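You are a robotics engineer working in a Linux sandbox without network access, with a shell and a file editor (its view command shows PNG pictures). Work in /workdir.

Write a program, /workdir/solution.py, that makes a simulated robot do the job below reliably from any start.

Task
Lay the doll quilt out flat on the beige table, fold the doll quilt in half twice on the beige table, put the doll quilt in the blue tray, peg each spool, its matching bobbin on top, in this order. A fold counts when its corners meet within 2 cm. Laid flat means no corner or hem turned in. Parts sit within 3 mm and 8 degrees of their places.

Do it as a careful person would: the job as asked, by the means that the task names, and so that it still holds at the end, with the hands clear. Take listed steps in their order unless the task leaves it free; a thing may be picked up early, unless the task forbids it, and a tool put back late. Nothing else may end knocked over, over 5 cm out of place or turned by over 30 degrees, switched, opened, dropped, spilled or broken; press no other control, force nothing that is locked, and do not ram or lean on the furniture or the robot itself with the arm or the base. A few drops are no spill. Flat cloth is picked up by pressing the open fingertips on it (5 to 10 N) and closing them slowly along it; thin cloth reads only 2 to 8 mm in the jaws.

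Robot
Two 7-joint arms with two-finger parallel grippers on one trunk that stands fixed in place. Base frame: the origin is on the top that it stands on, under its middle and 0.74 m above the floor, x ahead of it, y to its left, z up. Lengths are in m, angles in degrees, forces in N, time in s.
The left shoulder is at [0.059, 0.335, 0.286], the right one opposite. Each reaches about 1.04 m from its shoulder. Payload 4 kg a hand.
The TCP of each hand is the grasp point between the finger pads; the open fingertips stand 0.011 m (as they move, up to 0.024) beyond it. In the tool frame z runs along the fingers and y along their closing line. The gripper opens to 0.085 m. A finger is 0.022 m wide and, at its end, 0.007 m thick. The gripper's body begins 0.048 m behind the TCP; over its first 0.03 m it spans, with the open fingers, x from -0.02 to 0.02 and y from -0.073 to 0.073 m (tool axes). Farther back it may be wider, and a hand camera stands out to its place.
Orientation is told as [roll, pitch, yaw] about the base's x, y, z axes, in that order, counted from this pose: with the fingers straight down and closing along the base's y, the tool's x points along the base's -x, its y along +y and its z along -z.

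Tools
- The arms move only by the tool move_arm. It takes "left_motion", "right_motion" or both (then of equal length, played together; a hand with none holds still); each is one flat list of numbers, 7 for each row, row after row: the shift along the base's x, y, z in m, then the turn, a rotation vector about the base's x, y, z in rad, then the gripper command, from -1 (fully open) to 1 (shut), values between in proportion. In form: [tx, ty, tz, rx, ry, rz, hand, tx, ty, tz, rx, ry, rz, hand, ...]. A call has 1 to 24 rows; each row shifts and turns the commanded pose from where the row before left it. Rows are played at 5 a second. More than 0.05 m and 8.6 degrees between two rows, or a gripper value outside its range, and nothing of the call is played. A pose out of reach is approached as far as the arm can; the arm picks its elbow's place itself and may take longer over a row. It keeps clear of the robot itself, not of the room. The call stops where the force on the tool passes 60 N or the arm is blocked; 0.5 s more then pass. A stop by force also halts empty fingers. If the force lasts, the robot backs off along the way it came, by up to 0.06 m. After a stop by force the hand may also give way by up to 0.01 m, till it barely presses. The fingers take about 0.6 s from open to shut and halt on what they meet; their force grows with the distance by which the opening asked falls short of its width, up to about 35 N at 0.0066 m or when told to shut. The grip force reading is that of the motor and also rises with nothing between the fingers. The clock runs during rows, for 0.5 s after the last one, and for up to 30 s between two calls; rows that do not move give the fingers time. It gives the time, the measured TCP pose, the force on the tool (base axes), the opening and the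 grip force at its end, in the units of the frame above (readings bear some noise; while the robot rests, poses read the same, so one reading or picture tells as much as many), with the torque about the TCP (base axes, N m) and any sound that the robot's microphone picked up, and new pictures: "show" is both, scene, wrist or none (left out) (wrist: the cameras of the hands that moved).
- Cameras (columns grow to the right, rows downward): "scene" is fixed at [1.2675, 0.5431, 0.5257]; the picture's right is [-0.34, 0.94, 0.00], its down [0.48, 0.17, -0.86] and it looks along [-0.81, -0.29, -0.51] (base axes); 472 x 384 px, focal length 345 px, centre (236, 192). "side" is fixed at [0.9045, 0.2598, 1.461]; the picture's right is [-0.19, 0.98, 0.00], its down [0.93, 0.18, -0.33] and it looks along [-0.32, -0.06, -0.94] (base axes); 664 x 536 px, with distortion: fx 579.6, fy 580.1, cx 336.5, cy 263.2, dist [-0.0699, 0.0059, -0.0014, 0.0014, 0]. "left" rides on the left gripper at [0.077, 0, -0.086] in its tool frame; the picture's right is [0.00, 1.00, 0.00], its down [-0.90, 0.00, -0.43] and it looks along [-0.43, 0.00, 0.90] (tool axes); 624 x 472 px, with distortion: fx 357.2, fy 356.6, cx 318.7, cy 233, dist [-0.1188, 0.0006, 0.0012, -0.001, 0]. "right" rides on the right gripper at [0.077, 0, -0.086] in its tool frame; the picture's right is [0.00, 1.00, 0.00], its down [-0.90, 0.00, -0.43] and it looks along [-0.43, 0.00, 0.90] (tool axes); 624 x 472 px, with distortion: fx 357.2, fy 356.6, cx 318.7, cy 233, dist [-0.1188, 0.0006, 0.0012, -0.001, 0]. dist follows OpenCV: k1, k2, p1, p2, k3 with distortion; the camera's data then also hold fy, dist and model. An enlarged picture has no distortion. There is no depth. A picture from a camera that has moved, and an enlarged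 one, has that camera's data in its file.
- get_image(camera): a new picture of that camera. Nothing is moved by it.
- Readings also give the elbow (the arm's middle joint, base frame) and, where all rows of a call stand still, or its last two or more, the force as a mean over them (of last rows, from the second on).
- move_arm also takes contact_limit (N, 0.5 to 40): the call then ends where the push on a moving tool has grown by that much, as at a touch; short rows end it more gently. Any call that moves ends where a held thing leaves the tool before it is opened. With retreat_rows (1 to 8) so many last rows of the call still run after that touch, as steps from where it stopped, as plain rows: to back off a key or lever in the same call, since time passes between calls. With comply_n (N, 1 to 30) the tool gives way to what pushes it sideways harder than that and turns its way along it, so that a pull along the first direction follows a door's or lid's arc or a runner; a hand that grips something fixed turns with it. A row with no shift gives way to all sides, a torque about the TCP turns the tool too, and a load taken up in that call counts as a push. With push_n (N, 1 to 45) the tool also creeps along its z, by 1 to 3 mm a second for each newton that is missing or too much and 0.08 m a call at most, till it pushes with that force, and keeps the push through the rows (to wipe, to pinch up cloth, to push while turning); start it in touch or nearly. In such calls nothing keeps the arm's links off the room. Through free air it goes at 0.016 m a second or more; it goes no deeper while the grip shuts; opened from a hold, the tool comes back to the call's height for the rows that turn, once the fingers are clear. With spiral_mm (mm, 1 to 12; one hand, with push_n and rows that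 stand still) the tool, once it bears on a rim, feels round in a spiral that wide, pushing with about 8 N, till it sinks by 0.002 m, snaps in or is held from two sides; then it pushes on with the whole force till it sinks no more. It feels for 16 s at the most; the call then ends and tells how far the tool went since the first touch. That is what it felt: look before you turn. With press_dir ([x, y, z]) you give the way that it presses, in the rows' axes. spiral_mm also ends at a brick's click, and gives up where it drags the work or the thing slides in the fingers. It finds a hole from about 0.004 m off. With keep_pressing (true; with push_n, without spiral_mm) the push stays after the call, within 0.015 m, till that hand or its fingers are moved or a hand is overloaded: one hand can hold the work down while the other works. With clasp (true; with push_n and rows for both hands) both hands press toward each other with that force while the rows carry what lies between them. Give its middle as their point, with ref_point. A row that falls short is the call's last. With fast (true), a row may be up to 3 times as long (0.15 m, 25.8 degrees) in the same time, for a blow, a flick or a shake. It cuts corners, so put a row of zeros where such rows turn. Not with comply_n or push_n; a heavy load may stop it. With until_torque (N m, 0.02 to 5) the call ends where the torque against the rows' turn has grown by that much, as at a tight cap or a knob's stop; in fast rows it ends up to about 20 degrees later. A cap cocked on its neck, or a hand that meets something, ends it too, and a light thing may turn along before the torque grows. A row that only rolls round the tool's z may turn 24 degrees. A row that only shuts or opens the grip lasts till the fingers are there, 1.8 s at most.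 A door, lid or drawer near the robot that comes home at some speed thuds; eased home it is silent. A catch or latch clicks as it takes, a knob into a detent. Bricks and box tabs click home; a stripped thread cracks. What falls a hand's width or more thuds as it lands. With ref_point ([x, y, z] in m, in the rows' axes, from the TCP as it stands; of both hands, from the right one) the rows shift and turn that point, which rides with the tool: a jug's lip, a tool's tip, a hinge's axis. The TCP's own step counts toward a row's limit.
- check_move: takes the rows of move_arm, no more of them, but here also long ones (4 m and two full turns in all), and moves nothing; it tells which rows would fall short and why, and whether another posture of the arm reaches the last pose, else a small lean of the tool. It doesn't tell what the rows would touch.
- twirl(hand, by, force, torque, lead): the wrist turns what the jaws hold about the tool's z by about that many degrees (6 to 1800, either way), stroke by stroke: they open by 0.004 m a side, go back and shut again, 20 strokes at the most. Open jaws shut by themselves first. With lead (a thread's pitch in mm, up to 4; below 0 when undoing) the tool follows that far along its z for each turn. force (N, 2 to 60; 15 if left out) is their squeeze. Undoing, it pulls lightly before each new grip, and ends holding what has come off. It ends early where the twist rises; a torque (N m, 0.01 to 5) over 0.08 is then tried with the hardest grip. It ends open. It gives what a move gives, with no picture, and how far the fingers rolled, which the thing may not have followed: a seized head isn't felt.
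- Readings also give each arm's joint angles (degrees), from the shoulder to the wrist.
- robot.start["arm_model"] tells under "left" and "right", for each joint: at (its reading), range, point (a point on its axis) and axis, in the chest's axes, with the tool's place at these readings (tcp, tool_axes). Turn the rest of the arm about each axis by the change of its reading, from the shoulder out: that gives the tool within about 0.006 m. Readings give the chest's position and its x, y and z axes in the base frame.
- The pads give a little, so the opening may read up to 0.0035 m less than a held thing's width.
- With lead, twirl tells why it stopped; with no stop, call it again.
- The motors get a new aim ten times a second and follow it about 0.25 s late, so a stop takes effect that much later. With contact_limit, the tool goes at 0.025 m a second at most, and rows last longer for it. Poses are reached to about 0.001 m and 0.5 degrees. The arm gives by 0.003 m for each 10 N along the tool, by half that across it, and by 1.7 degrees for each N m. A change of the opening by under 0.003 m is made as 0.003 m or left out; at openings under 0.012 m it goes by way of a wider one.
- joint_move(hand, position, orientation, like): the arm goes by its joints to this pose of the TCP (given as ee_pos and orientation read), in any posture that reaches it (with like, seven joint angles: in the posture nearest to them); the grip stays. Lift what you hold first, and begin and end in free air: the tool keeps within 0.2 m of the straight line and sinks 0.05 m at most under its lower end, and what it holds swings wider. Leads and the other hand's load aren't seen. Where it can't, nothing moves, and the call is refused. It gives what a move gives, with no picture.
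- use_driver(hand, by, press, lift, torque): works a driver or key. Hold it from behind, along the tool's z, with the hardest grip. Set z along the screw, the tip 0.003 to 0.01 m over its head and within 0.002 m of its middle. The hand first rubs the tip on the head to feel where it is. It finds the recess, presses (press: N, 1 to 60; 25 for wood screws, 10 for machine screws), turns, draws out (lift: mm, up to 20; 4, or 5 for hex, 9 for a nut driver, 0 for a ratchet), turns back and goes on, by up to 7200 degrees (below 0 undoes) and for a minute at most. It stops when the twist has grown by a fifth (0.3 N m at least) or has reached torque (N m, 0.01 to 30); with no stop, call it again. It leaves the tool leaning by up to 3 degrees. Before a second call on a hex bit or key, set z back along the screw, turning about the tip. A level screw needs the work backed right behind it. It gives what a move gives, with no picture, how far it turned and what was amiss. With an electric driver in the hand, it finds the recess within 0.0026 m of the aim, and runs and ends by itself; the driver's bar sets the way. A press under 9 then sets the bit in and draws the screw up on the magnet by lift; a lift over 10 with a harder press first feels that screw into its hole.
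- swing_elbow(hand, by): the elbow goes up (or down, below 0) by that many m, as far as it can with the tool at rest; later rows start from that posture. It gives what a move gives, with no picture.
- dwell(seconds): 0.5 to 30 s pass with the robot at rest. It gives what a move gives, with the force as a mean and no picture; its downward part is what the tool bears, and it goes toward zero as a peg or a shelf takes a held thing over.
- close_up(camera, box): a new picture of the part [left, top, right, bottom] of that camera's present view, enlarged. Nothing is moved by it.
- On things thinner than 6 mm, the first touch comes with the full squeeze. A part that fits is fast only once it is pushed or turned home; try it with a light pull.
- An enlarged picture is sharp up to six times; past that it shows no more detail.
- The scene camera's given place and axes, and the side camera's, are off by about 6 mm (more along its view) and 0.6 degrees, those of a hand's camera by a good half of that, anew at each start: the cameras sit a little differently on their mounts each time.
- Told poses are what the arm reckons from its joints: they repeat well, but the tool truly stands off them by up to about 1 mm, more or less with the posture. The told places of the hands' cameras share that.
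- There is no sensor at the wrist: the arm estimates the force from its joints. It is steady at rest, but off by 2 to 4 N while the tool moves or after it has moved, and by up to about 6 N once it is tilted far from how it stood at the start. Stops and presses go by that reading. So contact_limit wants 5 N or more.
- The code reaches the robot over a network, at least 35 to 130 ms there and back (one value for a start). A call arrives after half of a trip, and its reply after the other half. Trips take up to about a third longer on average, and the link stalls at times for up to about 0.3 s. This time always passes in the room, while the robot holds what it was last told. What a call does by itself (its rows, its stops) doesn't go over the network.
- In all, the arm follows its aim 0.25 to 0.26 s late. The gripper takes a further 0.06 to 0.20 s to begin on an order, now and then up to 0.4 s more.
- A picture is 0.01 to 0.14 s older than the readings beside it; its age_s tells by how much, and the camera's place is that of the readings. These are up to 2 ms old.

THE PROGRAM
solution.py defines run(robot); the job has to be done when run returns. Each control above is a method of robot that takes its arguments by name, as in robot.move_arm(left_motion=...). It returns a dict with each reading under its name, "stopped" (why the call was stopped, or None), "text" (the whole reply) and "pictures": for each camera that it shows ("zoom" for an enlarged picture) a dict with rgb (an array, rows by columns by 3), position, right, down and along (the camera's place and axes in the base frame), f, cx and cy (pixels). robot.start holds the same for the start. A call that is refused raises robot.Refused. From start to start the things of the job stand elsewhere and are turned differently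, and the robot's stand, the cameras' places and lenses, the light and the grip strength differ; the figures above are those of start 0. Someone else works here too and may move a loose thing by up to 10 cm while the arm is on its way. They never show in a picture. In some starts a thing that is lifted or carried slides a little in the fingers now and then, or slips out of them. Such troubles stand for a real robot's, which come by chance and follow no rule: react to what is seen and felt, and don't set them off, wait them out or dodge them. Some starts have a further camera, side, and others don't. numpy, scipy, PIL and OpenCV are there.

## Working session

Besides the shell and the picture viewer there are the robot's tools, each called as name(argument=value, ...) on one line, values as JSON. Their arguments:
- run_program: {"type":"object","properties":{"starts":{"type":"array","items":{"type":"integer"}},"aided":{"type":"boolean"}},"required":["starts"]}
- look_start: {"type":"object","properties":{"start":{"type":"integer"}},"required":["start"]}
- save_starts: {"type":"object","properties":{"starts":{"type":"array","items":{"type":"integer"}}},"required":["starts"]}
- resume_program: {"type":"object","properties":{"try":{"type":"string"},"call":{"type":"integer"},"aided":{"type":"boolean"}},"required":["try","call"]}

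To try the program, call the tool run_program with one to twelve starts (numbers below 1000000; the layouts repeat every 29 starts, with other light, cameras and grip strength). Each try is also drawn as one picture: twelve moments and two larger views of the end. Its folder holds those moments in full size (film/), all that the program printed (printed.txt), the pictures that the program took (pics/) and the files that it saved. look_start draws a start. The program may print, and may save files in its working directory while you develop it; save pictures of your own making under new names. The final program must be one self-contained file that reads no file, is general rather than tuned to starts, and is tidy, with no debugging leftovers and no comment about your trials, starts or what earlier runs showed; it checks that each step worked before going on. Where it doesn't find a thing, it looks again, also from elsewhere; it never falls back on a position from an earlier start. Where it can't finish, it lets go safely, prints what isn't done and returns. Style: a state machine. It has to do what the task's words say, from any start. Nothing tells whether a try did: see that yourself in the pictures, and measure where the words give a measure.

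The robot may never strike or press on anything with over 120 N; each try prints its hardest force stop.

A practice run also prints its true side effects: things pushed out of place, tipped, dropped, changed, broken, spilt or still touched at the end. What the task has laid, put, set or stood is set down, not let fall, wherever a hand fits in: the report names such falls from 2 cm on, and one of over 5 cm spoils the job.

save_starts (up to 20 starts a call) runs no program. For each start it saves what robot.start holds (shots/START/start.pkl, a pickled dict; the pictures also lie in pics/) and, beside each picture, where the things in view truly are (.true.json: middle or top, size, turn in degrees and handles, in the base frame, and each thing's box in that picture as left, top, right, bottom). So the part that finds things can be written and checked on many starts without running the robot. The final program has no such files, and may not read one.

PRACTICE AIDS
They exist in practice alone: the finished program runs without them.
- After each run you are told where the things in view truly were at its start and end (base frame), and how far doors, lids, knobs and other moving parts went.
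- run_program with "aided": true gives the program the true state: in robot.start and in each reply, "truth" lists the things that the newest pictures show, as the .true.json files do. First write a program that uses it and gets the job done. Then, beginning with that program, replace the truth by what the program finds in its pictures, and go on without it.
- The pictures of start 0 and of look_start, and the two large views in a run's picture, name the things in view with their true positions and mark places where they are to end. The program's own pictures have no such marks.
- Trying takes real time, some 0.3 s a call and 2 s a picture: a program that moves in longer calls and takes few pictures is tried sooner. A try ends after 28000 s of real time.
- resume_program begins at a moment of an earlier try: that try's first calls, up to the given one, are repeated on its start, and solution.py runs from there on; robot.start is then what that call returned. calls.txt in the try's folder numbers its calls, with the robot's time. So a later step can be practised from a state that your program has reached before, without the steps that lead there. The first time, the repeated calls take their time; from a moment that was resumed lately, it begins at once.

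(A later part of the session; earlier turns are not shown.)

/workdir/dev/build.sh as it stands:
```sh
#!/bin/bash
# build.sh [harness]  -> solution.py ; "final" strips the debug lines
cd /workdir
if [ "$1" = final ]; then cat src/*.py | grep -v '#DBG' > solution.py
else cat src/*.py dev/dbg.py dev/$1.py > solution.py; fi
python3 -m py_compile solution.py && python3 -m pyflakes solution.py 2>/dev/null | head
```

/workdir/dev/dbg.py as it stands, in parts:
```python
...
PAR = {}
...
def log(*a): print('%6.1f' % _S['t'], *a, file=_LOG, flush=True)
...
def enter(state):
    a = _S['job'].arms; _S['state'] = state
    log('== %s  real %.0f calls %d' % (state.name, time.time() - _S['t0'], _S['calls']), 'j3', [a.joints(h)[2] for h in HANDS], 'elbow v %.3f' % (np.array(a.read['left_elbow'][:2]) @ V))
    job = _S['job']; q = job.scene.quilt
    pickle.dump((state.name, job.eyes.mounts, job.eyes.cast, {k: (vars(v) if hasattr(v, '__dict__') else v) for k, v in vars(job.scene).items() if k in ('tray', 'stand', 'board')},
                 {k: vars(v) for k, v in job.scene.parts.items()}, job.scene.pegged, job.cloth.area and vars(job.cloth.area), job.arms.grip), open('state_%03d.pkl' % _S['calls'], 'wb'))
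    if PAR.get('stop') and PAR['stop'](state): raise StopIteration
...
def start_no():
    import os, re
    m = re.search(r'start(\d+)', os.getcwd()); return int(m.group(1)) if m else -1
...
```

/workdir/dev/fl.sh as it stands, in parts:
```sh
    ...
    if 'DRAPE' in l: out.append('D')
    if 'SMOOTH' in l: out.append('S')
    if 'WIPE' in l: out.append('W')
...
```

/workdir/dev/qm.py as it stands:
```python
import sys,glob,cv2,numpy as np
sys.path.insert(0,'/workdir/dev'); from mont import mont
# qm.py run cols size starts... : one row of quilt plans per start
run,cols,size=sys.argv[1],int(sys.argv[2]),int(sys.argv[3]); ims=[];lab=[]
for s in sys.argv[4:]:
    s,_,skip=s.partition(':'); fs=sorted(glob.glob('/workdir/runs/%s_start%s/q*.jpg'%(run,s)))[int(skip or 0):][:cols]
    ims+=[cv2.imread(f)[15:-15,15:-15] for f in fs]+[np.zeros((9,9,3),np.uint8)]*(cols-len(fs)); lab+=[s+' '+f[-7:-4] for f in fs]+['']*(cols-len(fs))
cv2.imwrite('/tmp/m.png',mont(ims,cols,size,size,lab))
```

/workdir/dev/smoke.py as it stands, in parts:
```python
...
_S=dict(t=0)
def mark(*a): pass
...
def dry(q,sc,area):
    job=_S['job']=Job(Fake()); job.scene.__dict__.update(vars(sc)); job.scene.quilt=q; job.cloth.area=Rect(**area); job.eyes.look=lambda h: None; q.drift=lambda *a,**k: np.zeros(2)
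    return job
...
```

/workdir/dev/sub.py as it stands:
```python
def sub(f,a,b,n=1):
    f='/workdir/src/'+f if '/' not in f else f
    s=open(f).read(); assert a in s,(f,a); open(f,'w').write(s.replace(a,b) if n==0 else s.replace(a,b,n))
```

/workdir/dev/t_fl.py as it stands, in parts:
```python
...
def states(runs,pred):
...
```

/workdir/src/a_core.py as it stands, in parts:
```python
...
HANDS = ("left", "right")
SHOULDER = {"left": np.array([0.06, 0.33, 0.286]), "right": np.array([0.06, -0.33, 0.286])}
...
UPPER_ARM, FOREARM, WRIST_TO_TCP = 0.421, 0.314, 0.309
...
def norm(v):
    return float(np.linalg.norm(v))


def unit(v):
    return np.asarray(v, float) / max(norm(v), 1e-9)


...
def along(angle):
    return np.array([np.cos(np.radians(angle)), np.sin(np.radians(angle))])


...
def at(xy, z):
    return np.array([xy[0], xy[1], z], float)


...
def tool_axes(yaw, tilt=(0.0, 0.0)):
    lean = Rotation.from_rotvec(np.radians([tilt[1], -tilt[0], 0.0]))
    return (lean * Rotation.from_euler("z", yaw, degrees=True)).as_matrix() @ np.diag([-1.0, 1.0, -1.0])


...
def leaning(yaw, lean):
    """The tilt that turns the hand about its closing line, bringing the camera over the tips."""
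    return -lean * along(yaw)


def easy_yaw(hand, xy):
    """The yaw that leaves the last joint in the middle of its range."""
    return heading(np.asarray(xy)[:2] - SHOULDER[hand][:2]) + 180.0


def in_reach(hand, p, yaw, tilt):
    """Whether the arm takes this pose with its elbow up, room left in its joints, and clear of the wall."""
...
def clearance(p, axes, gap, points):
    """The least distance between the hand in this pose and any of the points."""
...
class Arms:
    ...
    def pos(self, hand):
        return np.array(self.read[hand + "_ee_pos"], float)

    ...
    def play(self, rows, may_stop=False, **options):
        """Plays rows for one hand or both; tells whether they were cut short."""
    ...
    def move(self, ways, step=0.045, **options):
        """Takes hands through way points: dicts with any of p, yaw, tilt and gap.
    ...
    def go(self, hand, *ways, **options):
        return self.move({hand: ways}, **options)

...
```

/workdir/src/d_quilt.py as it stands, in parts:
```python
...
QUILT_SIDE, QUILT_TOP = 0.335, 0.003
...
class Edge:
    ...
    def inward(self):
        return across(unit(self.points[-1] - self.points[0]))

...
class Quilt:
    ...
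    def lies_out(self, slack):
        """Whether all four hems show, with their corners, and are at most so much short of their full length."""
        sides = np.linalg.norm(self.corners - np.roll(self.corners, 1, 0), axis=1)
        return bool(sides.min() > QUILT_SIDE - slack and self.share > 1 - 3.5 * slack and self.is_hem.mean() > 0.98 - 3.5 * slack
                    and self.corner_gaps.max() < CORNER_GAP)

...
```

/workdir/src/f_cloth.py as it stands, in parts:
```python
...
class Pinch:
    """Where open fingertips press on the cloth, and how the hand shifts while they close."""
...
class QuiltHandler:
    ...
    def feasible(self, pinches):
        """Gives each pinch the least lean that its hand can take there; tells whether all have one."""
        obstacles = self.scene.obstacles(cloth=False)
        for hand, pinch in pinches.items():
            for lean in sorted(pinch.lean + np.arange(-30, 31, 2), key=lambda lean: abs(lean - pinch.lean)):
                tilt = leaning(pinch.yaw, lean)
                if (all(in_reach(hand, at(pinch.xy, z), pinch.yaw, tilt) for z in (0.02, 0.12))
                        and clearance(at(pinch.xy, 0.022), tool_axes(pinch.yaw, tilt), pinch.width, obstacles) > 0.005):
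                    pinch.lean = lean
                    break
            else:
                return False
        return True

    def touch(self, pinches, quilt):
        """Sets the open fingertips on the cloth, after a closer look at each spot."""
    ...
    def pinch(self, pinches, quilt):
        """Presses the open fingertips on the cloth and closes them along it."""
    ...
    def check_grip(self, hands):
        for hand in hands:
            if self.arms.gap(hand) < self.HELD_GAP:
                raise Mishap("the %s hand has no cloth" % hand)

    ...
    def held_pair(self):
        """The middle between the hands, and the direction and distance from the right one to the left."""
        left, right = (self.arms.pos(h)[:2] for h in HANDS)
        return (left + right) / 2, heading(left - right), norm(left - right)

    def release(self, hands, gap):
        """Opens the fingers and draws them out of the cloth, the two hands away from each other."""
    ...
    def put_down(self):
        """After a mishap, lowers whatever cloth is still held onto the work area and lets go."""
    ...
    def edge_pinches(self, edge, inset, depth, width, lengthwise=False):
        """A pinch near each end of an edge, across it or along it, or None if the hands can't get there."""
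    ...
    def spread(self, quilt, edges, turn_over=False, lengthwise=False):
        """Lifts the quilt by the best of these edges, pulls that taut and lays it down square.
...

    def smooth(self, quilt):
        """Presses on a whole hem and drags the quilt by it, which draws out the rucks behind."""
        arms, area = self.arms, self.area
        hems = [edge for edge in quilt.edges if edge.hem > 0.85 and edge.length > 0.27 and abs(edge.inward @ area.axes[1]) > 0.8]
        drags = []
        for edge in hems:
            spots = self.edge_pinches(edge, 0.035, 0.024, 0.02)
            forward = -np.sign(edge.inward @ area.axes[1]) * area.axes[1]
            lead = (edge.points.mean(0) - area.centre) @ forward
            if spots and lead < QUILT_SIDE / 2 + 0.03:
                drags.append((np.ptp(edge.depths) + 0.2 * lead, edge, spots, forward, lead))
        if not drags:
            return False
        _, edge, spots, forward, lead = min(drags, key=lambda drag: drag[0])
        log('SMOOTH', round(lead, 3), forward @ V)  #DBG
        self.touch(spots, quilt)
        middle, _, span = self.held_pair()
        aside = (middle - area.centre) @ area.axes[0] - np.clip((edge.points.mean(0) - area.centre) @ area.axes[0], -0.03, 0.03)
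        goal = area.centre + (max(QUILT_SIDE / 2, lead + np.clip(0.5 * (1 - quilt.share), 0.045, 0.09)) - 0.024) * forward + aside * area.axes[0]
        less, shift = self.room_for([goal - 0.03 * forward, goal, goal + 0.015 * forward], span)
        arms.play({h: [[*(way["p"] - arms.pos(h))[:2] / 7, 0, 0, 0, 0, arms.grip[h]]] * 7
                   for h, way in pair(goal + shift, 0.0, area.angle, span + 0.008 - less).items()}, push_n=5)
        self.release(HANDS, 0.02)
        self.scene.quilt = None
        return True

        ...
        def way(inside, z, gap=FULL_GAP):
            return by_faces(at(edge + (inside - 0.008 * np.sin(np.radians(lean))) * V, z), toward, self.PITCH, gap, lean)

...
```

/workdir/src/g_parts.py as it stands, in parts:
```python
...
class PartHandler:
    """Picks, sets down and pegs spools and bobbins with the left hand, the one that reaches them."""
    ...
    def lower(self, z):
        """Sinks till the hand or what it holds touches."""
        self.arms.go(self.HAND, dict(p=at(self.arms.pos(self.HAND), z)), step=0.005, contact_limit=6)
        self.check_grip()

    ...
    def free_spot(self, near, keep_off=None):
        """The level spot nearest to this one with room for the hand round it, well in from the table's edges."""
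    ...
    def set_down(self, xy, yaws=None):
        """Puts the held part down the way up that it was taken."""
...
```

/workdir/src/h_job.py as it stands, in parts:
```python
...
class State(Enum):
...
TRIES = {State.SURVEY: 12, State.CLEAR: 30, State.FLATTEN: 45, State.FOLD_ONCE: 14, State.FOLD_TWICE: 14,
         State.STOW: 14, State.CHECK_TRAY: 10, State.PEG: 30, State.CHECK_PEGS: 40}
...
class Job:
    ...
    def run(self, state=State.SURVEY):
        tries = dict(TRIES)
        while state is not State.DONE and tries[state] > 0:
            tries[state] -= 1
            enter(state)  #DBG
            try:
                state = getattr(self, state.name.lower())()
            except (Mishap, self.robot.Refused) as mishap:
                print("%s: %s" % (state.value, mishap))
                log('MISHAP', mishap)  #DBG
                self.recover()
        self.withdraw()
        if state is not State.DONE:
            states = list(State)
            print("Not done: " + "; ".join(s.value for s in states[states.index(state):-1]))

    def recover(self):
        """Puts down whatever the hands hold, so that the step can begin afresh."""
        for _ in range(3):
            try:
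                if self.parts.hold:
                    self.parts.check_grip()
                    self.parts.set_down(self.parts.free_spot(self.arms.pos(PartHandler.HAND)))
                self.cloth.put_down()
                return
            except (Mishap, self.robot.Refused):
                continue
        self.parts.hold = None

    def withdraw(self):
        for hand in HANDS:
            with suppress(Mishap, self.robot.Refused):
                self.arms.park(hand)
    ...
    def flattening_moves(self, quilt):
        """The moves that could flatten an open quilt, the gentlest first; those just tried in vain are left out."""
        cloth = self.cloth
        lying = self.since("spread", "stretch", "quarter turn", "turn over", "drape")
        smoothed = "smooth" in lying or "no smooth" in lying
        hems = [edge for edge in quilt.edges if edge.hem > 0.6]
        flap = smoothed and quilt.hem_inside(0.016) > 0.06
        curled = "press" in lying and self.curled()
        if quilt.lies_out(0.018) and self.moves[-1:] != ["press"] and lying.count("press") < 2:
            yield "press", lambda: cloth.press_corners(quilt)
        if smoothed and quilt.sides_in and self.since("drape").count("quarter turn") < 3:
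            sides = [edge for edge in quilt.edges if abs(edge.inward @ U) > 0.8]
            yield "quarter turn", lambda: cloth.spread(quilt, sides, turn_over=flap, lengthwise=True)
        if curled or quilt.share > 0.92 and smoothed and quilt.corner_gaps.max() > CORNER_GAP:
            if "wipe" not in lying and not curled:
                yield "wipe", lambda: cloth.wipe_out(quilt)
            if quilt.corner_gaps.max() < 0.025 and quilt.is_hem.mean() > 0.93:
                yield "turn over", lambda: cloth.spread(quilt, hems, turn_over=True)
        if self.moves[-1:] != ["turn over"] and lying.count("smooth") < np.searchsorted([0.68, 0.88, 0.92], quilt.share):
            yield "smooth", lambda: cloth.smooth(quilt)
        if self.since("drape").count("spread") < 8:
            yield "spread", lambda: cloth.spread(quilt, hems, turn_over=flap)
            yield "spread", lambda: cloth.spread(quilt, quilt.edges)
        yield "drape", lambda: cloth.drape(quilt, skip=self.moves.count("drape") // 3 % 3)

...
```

View /tmp/m.png

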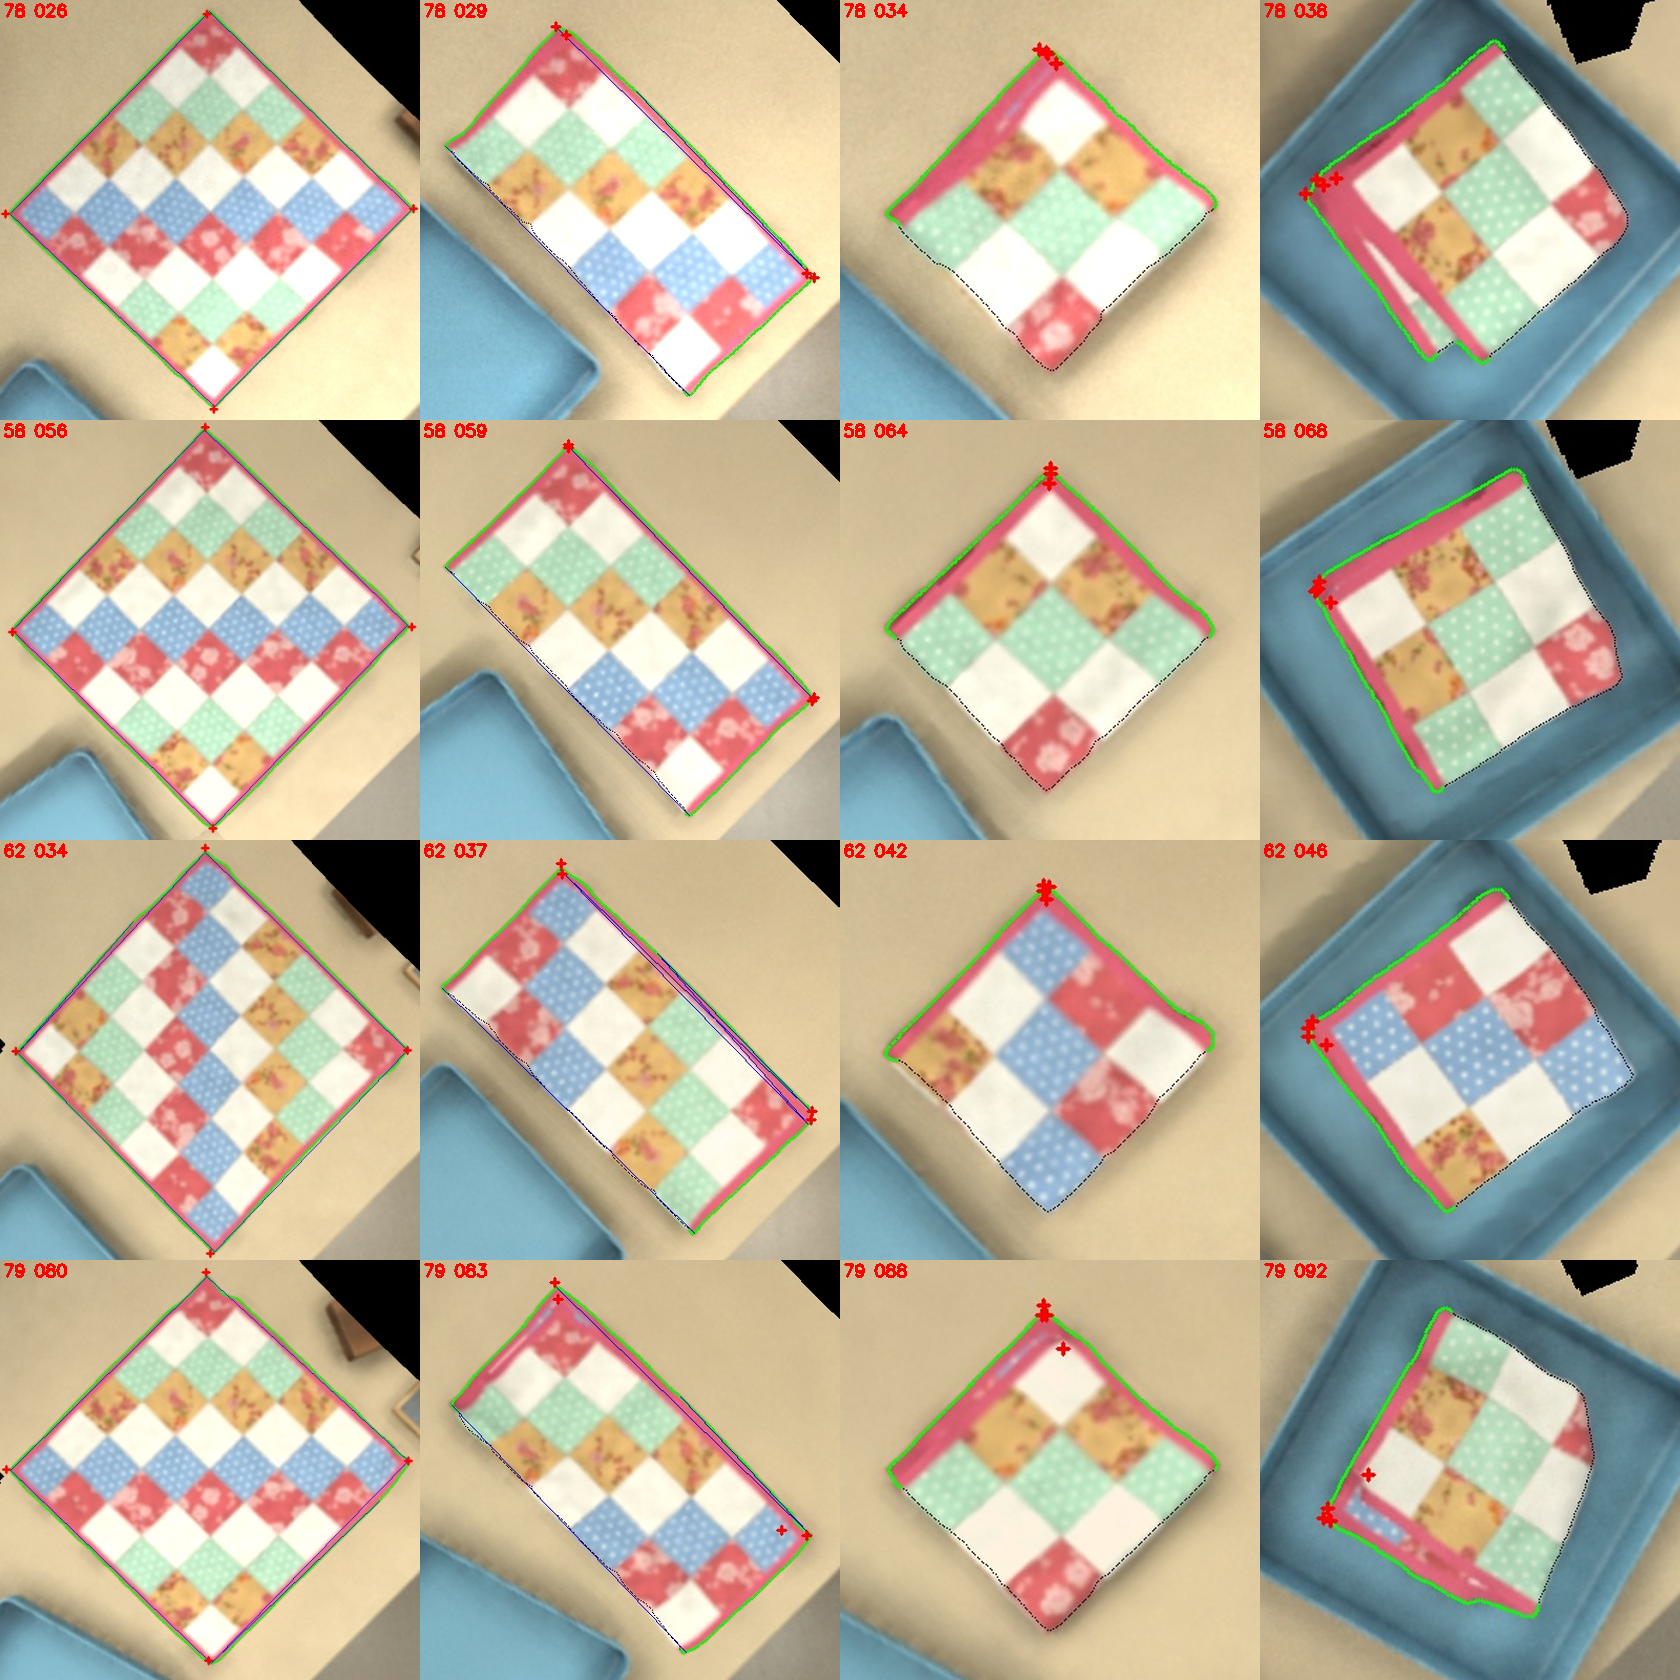

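```bash
cd /workdir && grep -H "WIPE" runs/082_*/log.txt runs/083_*/log.txt | cut -c6-140; python3 dev/qm.py 082 5 380 58:8 60:4 62:4 54:4 66:4
```

```text
082_start58/log.txt: 283.5 WIPE right 0 [0.003 0.015 0.001 0.002]
082_start60/log.txt: 175.5 WIPE right 0 [0.005 0.005 0.018 0.002]
082_start62/log.txt: 182.4 WIPE right 0 [0.003 0.008 0.014 0.001]
083_start53/log.txt: 158.8 WIPE left 0 [0.011 0.001 0.009 0.   ]
083_start72/log.txt: 228.8 WIPE left 0 [0.025 0.003 0.003 0.002]
083_start72/log.txt: 357.1 WIPE left 0 [0.011 0.002 0.002 0.028]
083_start72/log.txt: 518.4 WIPE left 0 [0.003 0.002 0.004 0.021]
083_start78/log.txt: 130.8 WIPE left 0 [0.012 0.003 0.003 0.003]
083_start79/log.txt: 470.6 WIPE right 0 [0.004 0.019 0.003 0.003]
083_start79/log.txt: 567.7 WIPE right 0 [0.009 0.003 0.014 0.007]
083_start99/log.txt: 144.2 WIPE right 0 [0.005 0.006 0.014 0.004]
```

View /tmp/m.png

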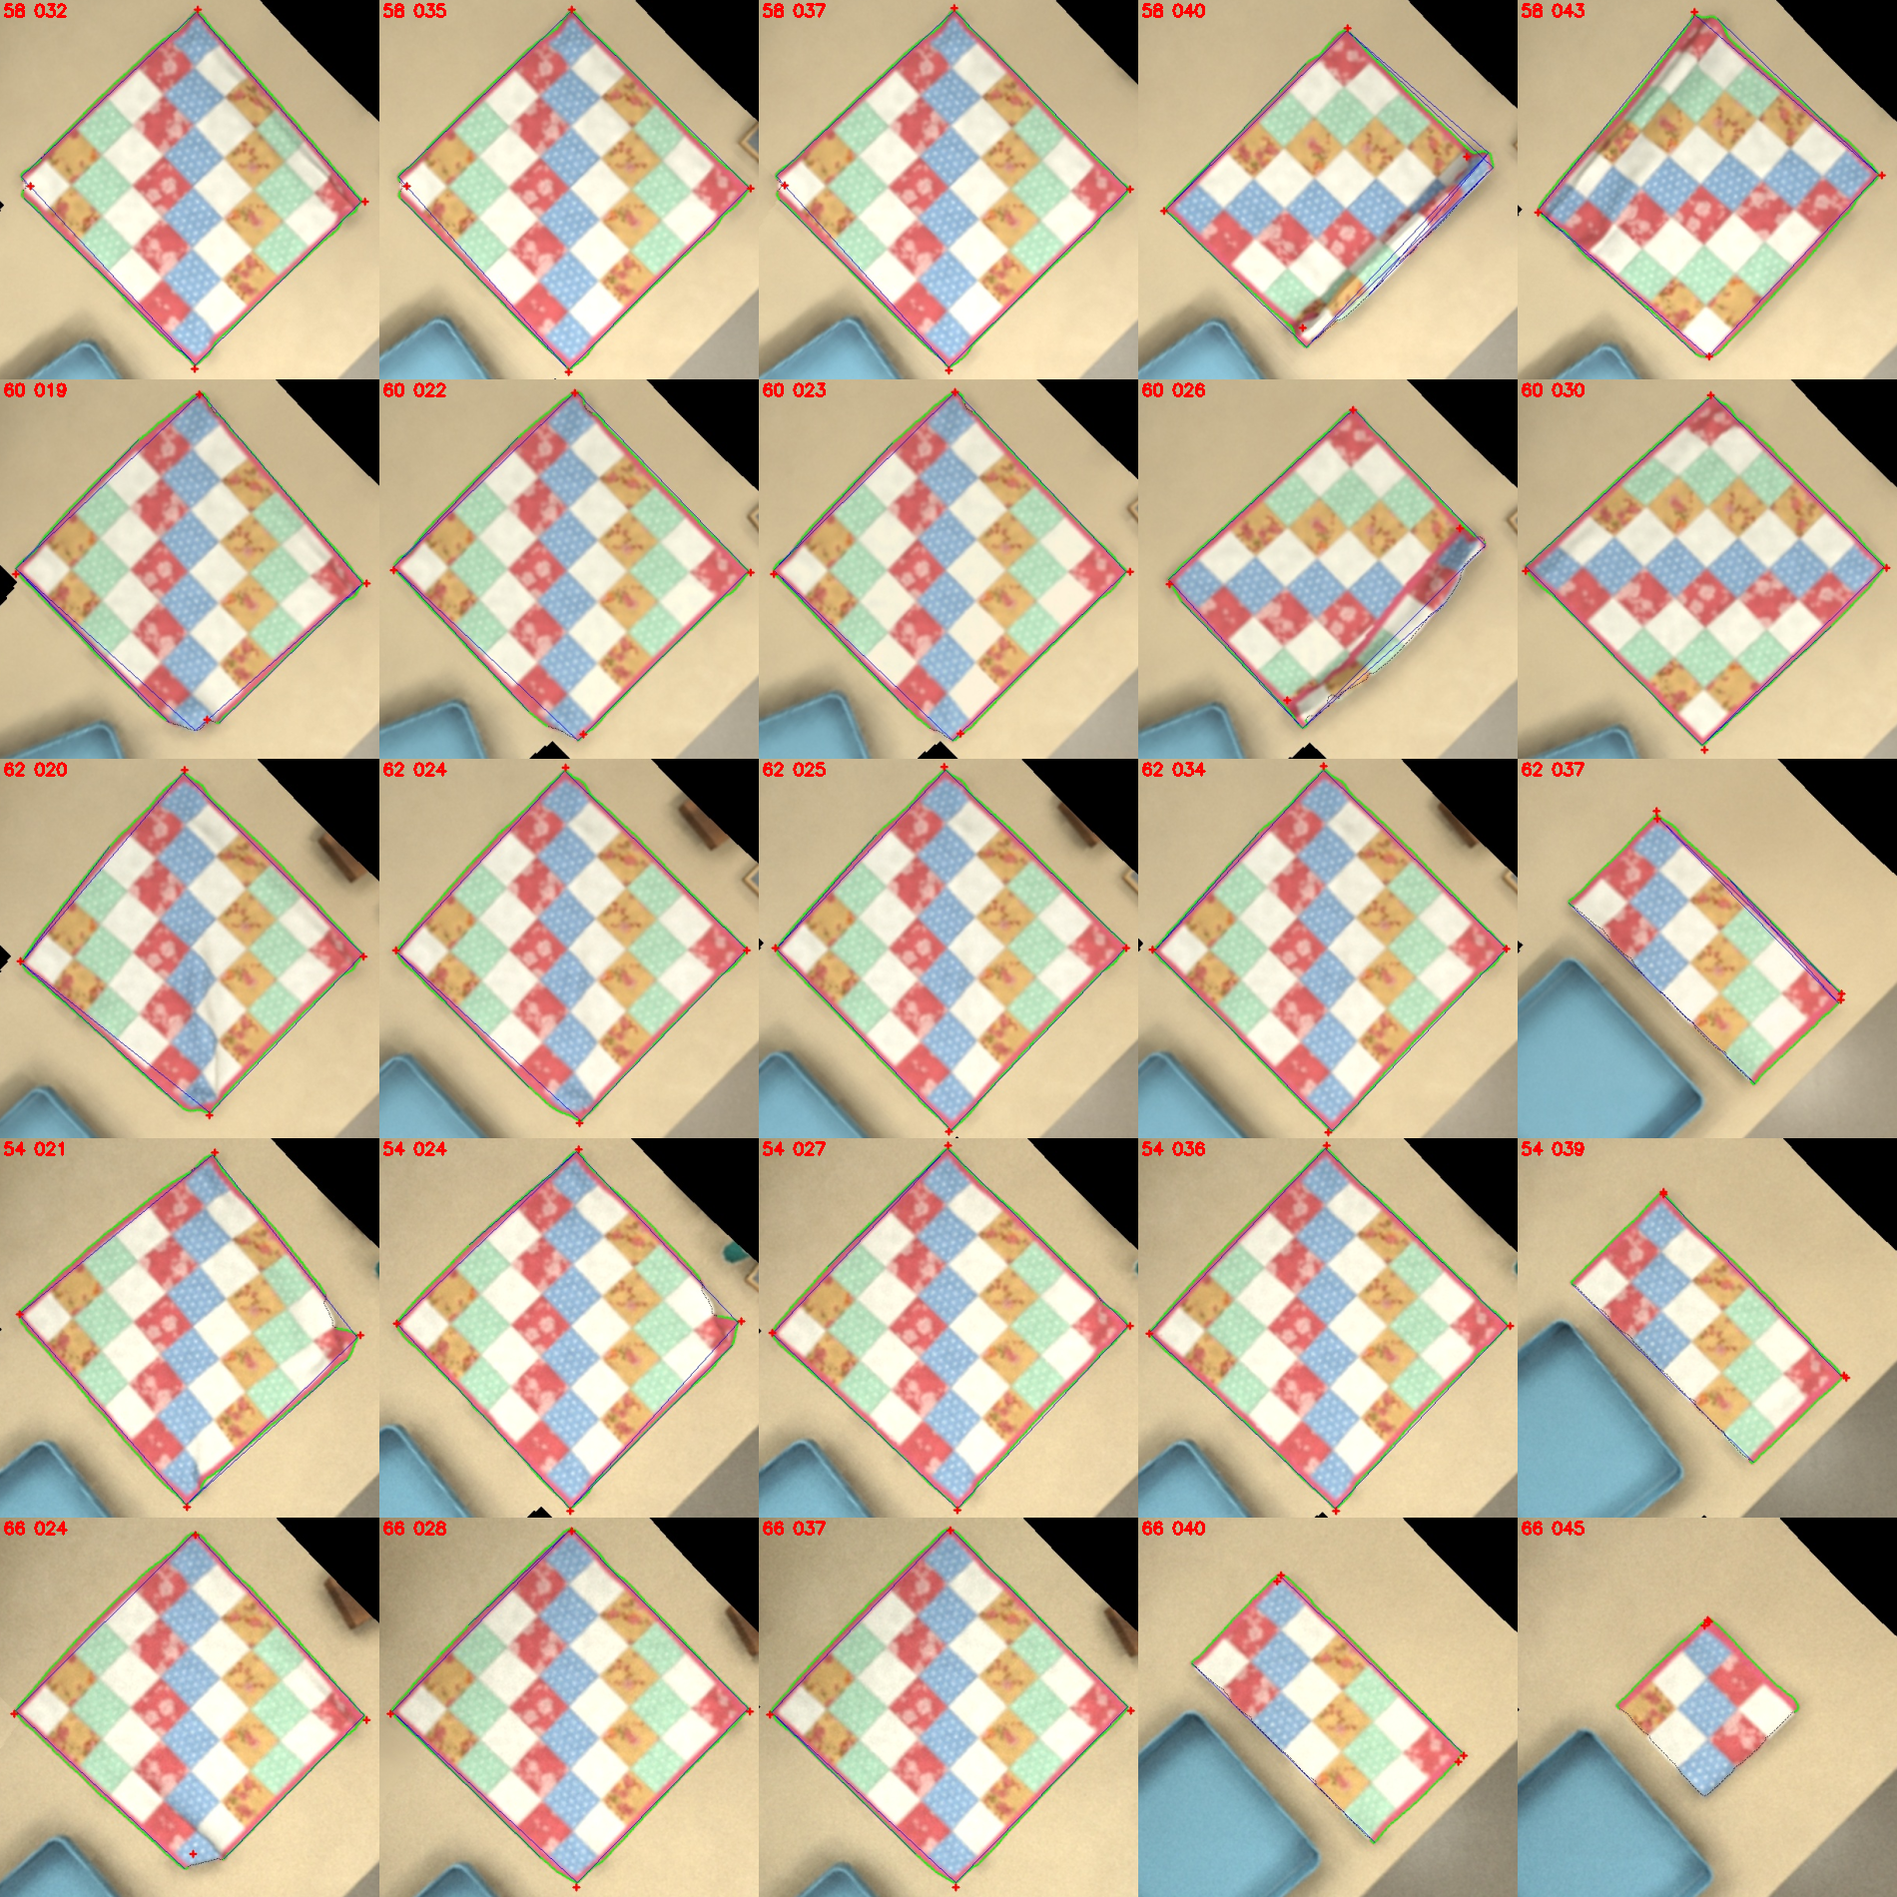

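```bash
cd /workdir && cat dev/sub.py dev/smoke.py | head -80; python3 - <<'E'
exec(open('dev/sub.py').read())
sub('src/f_cloth.py','''                tilt = leaning(pinch.yaw, lean)
                if (all(in_reach(hand, at(pinch.xy, z), pinch.yaw, tilt) for z in (0.02, 0.12))
                        and clearance(at(pinch.xy, 0.022), tool_axes(pinch.yaw, tilt), pinch.width, obstacles) > 0.005):
''','''                tilt = leaning(pinch.yaw, lean)
                axes = tool_axes(pinch.yaw, tilt)
                if (all(in_reach(hand, at(pinch.xy, z), pinch.yaw, tilt) for z in (0.02, 0.12))
                        and norm(pinch.xy - WRIST_TO_TCP * axes[:2, 2] - SHOULDER[HANDS[hand == "left"]][:2]) > 0.15
                        and clearance(at(pinch.xy, 0.022), axes, pinch.width, obstacles) > 0.005):
''')
sub('src/h_job.py','''        """Puts down whatever the hands hold, so that the step can begin afresh."""
        for _ in range(3):
            try:
                if self.parts.hold:
                    self.parts.check_grip()
                    self.parts.set_down(self.parts.free_spot(self.arms.pos(PartHandler.HAND)))
                self.cloth.put_down()
                return
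            except (Mishap, self.robot.Refused):
                continue
        self.parts.hold = None

    def withdraw(self):
        for hand in HANDS:
''','''        """Puts down whatever the hands hold, so that the step can begin afresh."""
        for _ in range(3):
            with suppress(Mishap, self.robot.Refused):
                if self.parts.hold:
                    self.parts.check_grip()
                    self.parts.set_down(self.parts.free_spot(self.arms.pos(PartHandler.HAND)))
                self.cloth.put_down()
                break
        self.parts.hold = None

    def withdraw(self):
        """Parks both hands, in turns, since either may be in the other's way."""
        for hand in ("right", "left", "right"):
''')
sub('src/h_job.py','''        tries = dict(TRIES)
        while state is not State.DONE and tries[state] > 0:
            tries[state] -= 1
            enter(state)  #DBG
            try:
                state = getattr(self, state.name.lower())()
            except (Mishap, self.robot.Refused) as mishap:
                print("%s: %s" % (state.value, mishap))
                log('MISHAP', mishap)  #DBG
                self.recover()
''','''        tries = dict(TRIES)
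        while state is not State.DONE and tries[state] > 0:
            tries[state] -= 1
            enter(state)  #DBG
            try:
                state = getattr(self, state.name.lower())()
            except (Mishap, self.robot.Refused) as mishap:
                print("%s: %s" % (state.value, mishap))
                log('MISHAP', mishap)  #DBG
                self.recover()
                self.withdraw()
''')
sub('src/f_cloth.py','''    def smooth(self, quilt):
''','''    def tug(self, quilt):
        """Presses on both ends of a side whose hem is tucked in, and draws them apart and outward till the hem comes out."""
        arms = self.arms
        sides = [edge for edge in quilt.edges if abs(edge.inward @ U) > 0.8 and edge.length > 0.26 and edge.hem < 0.75]
        edge = max(sides, key=lambda edge: edge.length, default=None)
        spots = edge and self.edge_pinches(edge, 0.012, 0.009, 0.0)
        if not spots:
            return False
        log('TUG', round(edge.length, 3), round(edge.hem, 2), [(round(float(p.xy @ U), 3), round(float(p.xy @ V), 3), int(p.lean)) for p in spots.values()])  #DBG
        self.touch(spots, quilt)
        _, direction, _ = self.held_pair()
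        apart = (QUILT_SIDE + 0.012 - edge.length) / 2 * along(direction)
        arms.play({h: [[*side * apart / 5, 0, 0, 0, 0, 1]] * 5 + [[*-0.01 * edge.inward, 0, 0, 0, 0, 1]] * 3
                   for h, side in zip(HANDS, (1, -1))}, push_n=5)
        self.release(HANDS, 0.0)
        self.scene.quilt = None
        return True

    def smooth(self, quilt):
''')
sub('src/h_job.py','''        if quilt.lies_out(0.018) and self.moves[-1:] != ["press"]''','''        tucked = quilt.is_hem[abs(quilt.inward @ U) > 0.8].mean() < 0.8  #DBG
        if tucked and PAR.get('v') == 'T' and "tug" not in lying: yield "tug", lambda: cloth.tug(quilt)  #DBG
        if tucked and PAR.get('v') == 'P' and self.moves.count("spread") < 2: yield "spread", lambda: cloth.spread(quilt, [e for e in hems if e.inward @ cloth.drawn > 0.8], lengthwise=True)  #DBG
        if tucked and PAR.get('v') == 'R': smoothed = True  #DBG
        if quilt.lies_out(0.018) and self.moves[-1:] != ["press"]''')
E
cat > dev/r_ab.py <<'E'

def run(robot):
    s = start_no()
    TRIES.update({State.FLATTEN: 6})
    PAR.update(v='T' if s >= 50 else 'P', stop=lambda st: st is State.FOLD_ONCE or st is State.FLATTEN and _S['t'] > 215)
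    go(robot)
E
sed -i "s/    if 'SMOOTH' in l: out.append('S')/    if 'SMOOTH' in l: out.append('S')\n    if 'TUG' in l: out.append('TUG')/" dev/fl.sh
dev/build.sh r_ab; python3 dev/smoke.py 082_start53,082_start56 r_ab 2>&1 | tail -5
```

```text
def sub(f,a,b,n=1):
    f='/workdir/src/'+f if '/' not in f else f
    s=open(f).read(); assert a in s,(f,a); open(f,'w').write(s.replace(a,b) if n==0 else s.replace(a,b,n))
# offline dry run of every flattening move on stored quilt states, with a fake robot that just follows
exec(open('/workdir/dev/t_fl.py').read().split("if __name__")[0])
import traceback, collections
class Fake:
    class Refused(Exception): pass
    def __init__(s):
        s.p={'left':np.array([.45,.55,.28]),'right':np.array([.5,-.33,.24])}; s.R={h:Rotation.from_euler('z',225,degrees=True) for h in HANDS}; s.g={h:.0853 for h in HANDS}; s.start=s.reply(); s.rows=0
    def reply(s):
        r=dict(stopped=None,text='',time_s=0)
        for h in HANDS:
            y=s.R[h].as_euler('xyz',degrees=True)
            r.update({h+'_ee_pos':s.p[h].tolist(),h+'_orientation':y.tolist(),h+'_finger_gap':s.g[h],h+'_ft_force':[0,0,0],h+'_elbow':[.2,.2,.6],
              h+'_joint angles':[0,20,0,80,0,60,wrap(attitude(s.R[h].as_matrix()@tool_axes(0.))[0]-easy_yaw(h,s.p[h]))*(-1 if h=='left' else 1)]})
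        return r
    def move_arm(s,**k):
        n={len(k[h+'_motion']) for h in HANDS if h+'_motion' in k}; assert len(n)==1 and 0<n.pop()<=168
        for h in HANDS:
            for r in np.reshape(k.get(h+'_motion',[]),(-1,7)):
                assert norm(r[:3])<=.05 and norm(r[3:6])<=np.radians(8.6) and abs(r[6])<=1,r
                if 'contact_limit' in k and (r[2]<0 and s.p[h][2]<.024): continue
                s.p[h]=s.p[h]+r[:3]; s.R[h]=Rotation.from_rotvec(r[3:6])*s.R[h]; s.g[h]=max(.002,(1-r[6])/2*FULL_GAP)
        r=s.reply()
        if 'contact_limit' in k: r['stopped']='touch'
        return r
_S=dict(t=0)
def mark(*a): pass
def qtruth(): return ''
def show(q): pass
def dry(q,sc,area):
    job=_S['job']=Job(Fake()); job.scene.__dict__.update(vars(sc)); job.scene.quilt=q; job.cloth.area=Rect(**area); job.eyes.look=lambda h: None; q.drift=lambda *a,**k: np.zeros(2)
    return job
def corner_gap(*a): return 0.0
if __name__=='__main__':
    if len(sys.argv)>2 and sys.argv[2]!='-': exec(open('/workdir/dev/%s.py'%sys.argv[2]).read().replace('go(robot)','pass')); start_no=lambda: 57; run(None)
    C=collections.Counter()
    for k,(name,st,q,T,nxt,sc,area) in enumerate(states(sys.argv[1].split(','),lambda st,a: st=='FLATTEN')):
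        for hist in ([],['tow'],['drape'],['spread','smooth'],['spread','smooth','press','wipe']):
            job=dry(q,sc,area); job.moves=list(hist); job.cloth.curl=.02
            try:
                for nm,mv in (job.opening_moves(q) if q.share<.6 else job.flattening_moves(q)):
                    job.moves.append(nm)
                    if mv(): C[nm]+=1; break
                    job.moves[-1]='no '+nm
            except Mishap as e: C[str(e)]+=1
            except Exception: print(name,hist,traceback.format_exc()[-500:]); C['CRASH']+=1
    print(C)
Counter({'spread': 31, 'stretch': 28, 'drape': 23, 'smooth': 18, 'tow': 10, 'press': 10, 'turn over': 5})
```

```bash
cd /workdir && cat > /tmp/d.py <<'E'
import sys; sys.argv=['x']
exec(open('/workdir/dev/smoke.py').read().split("if __name__=='__main__':\n    if len")[0])
def log(*a):
    if a[0] in('TUG','SPREAD'): print('   ',*a)
seen=set()
for k,(name,st,q,T,nxt,sc,area) in enumerate(states(['082_start%d'%s for s in (54,58,60,62,66)]+['083_start%d'%s for s in (72,79,81,99,94)],lambda st,a: st=='FLATTEN')):
    if q.share<.6 or name.split('/')[0].split()[0][:11] in seen: continue
    seen.add(name[:11]); print(name, round(q.share,2), q.is_hem[abs(q.inward @ U) > 0.8].mean().round(2))
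    for v in 'TP':
        PAR['v']=v; job=dry(q,sc,area); job.moves=['tow','spread']; job.cloth.drawn=V
        for nm,mv in job.flattening_moves(q):
            job.moves.append(nm)
            if mv(): print('  ',v,nm); break
            job.moves[-1]='no '+nm
E
python3 /tmp/d.py
```

```text
082_start54/015 0.75 0.57
    TUG 0.277 0.12 [(0.237, -0.032, 8), (0.267, -0.26, 0)]
   T tug
    SPREAD 0.306 1.0 lw  spread [(0.514, -0.296, 0), (0.283, -0.3, 0)]
   P spread
082_start58/014 0.7 0.51
   T smooth
   P smooth
082_start60/012 0.73 0.51
   T smooth
    SPREAD 0.307 0.96 lw  spread [(0.519, -0.301, 0), (0.288, -0.295, 0)]
   P spread
082_start62/013 0.76 0.88
   T smooth
   P smooth
082_start66/016 0.74 0.59
   T smooth
    SPREAD 0.321 0.91 lw  spread [(0.51, -0.302, 0), (0.266, -0.281, 0)]
   P spread
083_start72/013 0.76 0.53
   T smooth
   P smooth
083_start79/020 0.85 0.51
   T smooth
   P smooth
083_start81/013 0.72 0.53
   T smooth
   P smooth
083_start99/010 0.74 0.67
   T smooth
    SPREAD 0.322 1.0 lw  spread [(0.52, -0.312, 0), (0.274, -0.286, 0)]
   P spread
083_start94/010 0.77 0.98
   T smooth
   P smooth
```

```bash
cd /workdir && cat >> /tmp/d.py <<'E'
    print('     ', [(round(e.length,3), round(float(e.hem),2), (e.inward@np.c_[U,V]).round(2).tolist(), bool(job.cloth.edge_pinches(e,.012,.009,0.0))) for e in q.edges if e.inward@U>.8 or e.inward@V>.8])
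E
python3 /tmp/d.py | grep -v "  [TP] \|SPREAD"
```

```text
082_start54/015 0.75 0.57
    TUG 0.277 0.12 [(0.237, -0.032, 8), (0.267, -0.26, 0)]
      [(0.306, 1.0, [-0.01, 1.0], True), (0.277, 0.12, [1.0, 0.05], True)]
082_start58/014 0.7 0.51
      [(0.25, 1.0, [0.09, 1.0], True), (0.267, 0.93, [0.13, 0.99], True)]
082_start60/012 0.73 0.51
      [(0.183, 1.0, [-0.03, 1.0], True), (0.276, 0.02, [1.0, -0.06], False), (0.307, 0.96, [0.01, 1.0], True), (0.29, 0.06, [0.99, -0.12], False)]
082_start62/013 0.76 0.88
      [(0.267, 1.0, [0.09, 1.0], True), (0.244, 0.7, [1.0, -0.06], False)]
082_start66/016 0.74 0.59
      [(0.2, 1.0, [0.05, 1.0], True), (0.266, 0.14, [1.0, -0.1], False), (0.275, 1.0, [0.08, 1.0], True), (0.321, 0.91, [0.12, 0.99], True)]
083_start72/013 0.76 0.53
      [(0.295, 1.0, [-0.02, 1.0], True), (0.294, 0.05, [1.0, 0.1], False)]
083_start79/020 0.85 0.51
      [(0.288, 1.0, [-0.04, 1.0], True), (0.246, 0.05, [1.0, 0.01], False), (0.334, 0.05, [1.0, 0.04], False)]
083_start81/013 0.72 0.53
      [(0.293, 1.0, [0.02, 1.0], True), (0.293, 0.08, [1.0, -0.0], False)]
083_start99/010 0.74 0.67
      [(0.217, 1.0, [0.06, 1.0], True), (0.261, 0.37, [1.0, -0.1], False), (0.291, 1.0, [0.1, 1.0], True), (0.322, 1.0, [0.14, 0.99], True)]
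083_start94/010 0.77 0.98
      [(0.236, 1.0, [0.99, -0.11], False), (0.313, 1.0, [-0.01, 1.0], True), (0.283, 0.95, [1.0, -0.06], False)]
```

```bash
cd /workdir && python3 - <<'E'
exec(open('dev/sub.py').read())
s=open('src/f_cloth.py').read(); a=s.index('    def tug('); b=s.index('    def smooth(')
s=s[:a]+'''    def tug(self, quilt):
        """Presses on both ends of a side whose hem is tucked in, and draws them apart till the hem comes out."""
        arms = self.arms
        sides = [edge for edge in quilt.edges if abs(edge.inward @ U) > 0.8 and edge.length > 0.24 and edge.hem < 0.75]
        if not sides:
            return False
        edge = max(sides, key=lambda edge: edge.length)
        ends = sorted(edge.spots(0.01, 0.01), key=lambda end: -end @ V)
        spots = {h: Pinch(end + 0.009 * edge.inward, easy_yaw(h, end), 0.0, 0.0) for h, end in zip(HANDS, ends)}
        if not self.feasible(spots):
            return False
        log('TUG', round(edge.length, 3), round(edge.hem, 2), [(round(float(p.xy @ U), 3), round(float(p.xy @ V), 3), int(p.lean)) for p in spots.values()])  #DBG
        self.touch(spots, quilt)
        apart = (QUILT_SIDE + 0.012 - edge.length) * unit(ends[0] - ends[1])
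        arms.play({h: [[*share * apart / 6, 0, 0, 0, 0, 1]] * 6 for h, share in zip(HANDS, (0.3, -0.7))}, push_n=5)
        mark('tugged', arms)  #DBG
        arms.move({h: [dict(p=at(arms.pos(h), 0.12))] for h in HANDS})
        self.scene.quilt = None
        return True

'''+s[b:]
open('src/f_cloth.py','w').write(s)
E
sed -i "s/for v in 'TP'/for v in 'TR'/" /tmp/d.py; sed -i "s/else 'P'/else 'R'/" dev/r_ab.py; dev/build.sh r_ab;  python3 /tmp/d.py | grep -v "\[(0....\?, [01]\.[0-9]*, \["
```

```text
082_start54/015 0.75 0.57
    TUG 0.277 0.12 [(0.237, -0.03, -10), (0.256, -0.287, 0)]
   T tug
   R smooth
082_start58/014 0.7 0.51
   T smooth
   R smooth
082_start60/012 0.73 0.51
    TUG 0.29 0.06 [(0.284, -0.019, -12), (0.259, -0.288, 0)]
   T tug
   R smooth
082_start62/013 0.76 0.88
   T smooth
   R smooth
082_start66/016 0.74 0.59
    TUG 0.266 0.14 [(0.266, -0.015, -12), (0.239, -0.259, 0)]
   T tug
   R smooth
      [(0.2, 1.0, [0.05, 1.0], True), (0.266, 0.14, [1.0, -0.1], False), (0.275, 1.0, [0.08, 1.0], True), (0.321, 0.91, [0.12, 0.99], True)]
083_start72/013 0.76 0.53
    TUG 0.294 0.05 [(0.246, -0.022, -10), (0.276, -0.295, 0)]
   T tug
   R smooth
083_start79/020 0.85 0.51
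    TUG 0.334 0.05 [(0.277, 0.008, -16), (0.292, -0.306, 0)]
   T tug
    SPREAD 0.316 1.0 lw  quarter turn [(0.561, -0.028, 0), (0.567, -0.267, 12)]
   R quarter turn
083_start81/013 0.72 0.53
    TUG 0.293 0.08 [(0.285, -0.016, -12), (0.284, -0.29, 0)]
   T tug
   R smooth
083_start99/010 0.74 0.67
    TUG 0.261 0.37 [(0.267, -0.022, -12), (0.248, -0.263, 0)]
   T tug
   R smooth
083_start94/010 0.77 0.98
   T smooth
   R smooth
```

```bash
cd /workdir && python3 - <<'E'
exec(open('dev/sub.py').read())
sub('src/h_job.py','''        if tucked and PAR.get('v') == 'P' and self.moves.count("spread") < 2: yield "spread", lambda: cloth.spread(quilt, [e for e in hems if e.inward @ cloth.drawn > 0.8], lengthwise=True)  #DBG
        if tucked and PAR.get('v') == 'R': smoothed = True  #DBG
''','''        if tucked and PAR.get('v') == 'R' and smoothed and "tug" not in lying: yield "tug", lambda: cloth.tug(quilt)  #DBG
        PAR['inset'] = 0.06 if tucked else 0.035  #DBG
        if self.moves[-1:] == ["tug"] and PAR.get('v') == 'T' and not smoothed: yield "smooth", lambda: cloth.smooth(quilt)  #DBG
''')
sub('src/f_cloth.py','''self.edge_pinches(edge, 0.035, 0.024, 0.02)''','''self.edge_pinches(edge, PAR.get('inset', 0.035), 0.024, 0.02)''')
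E
sed -i 's/State.FLATTEN: 6/State.FLATTEN: 7/; s/> 215/> 190/' dev/r_ab.py; dev/build.sh r_ab;  python3 /tmp/d.py | grep "  [TR] \|Error" | tr '\n' ' '
```

```text
   T tug    R smooth    T smooth    R smooth    T tug    R smooth    T smooth    R smooth    T tug    R smooth    T tug    R smooth    T tug    R smooth    T tug    R smooth    T tug    R smooth    T smooth    R smooth 
```

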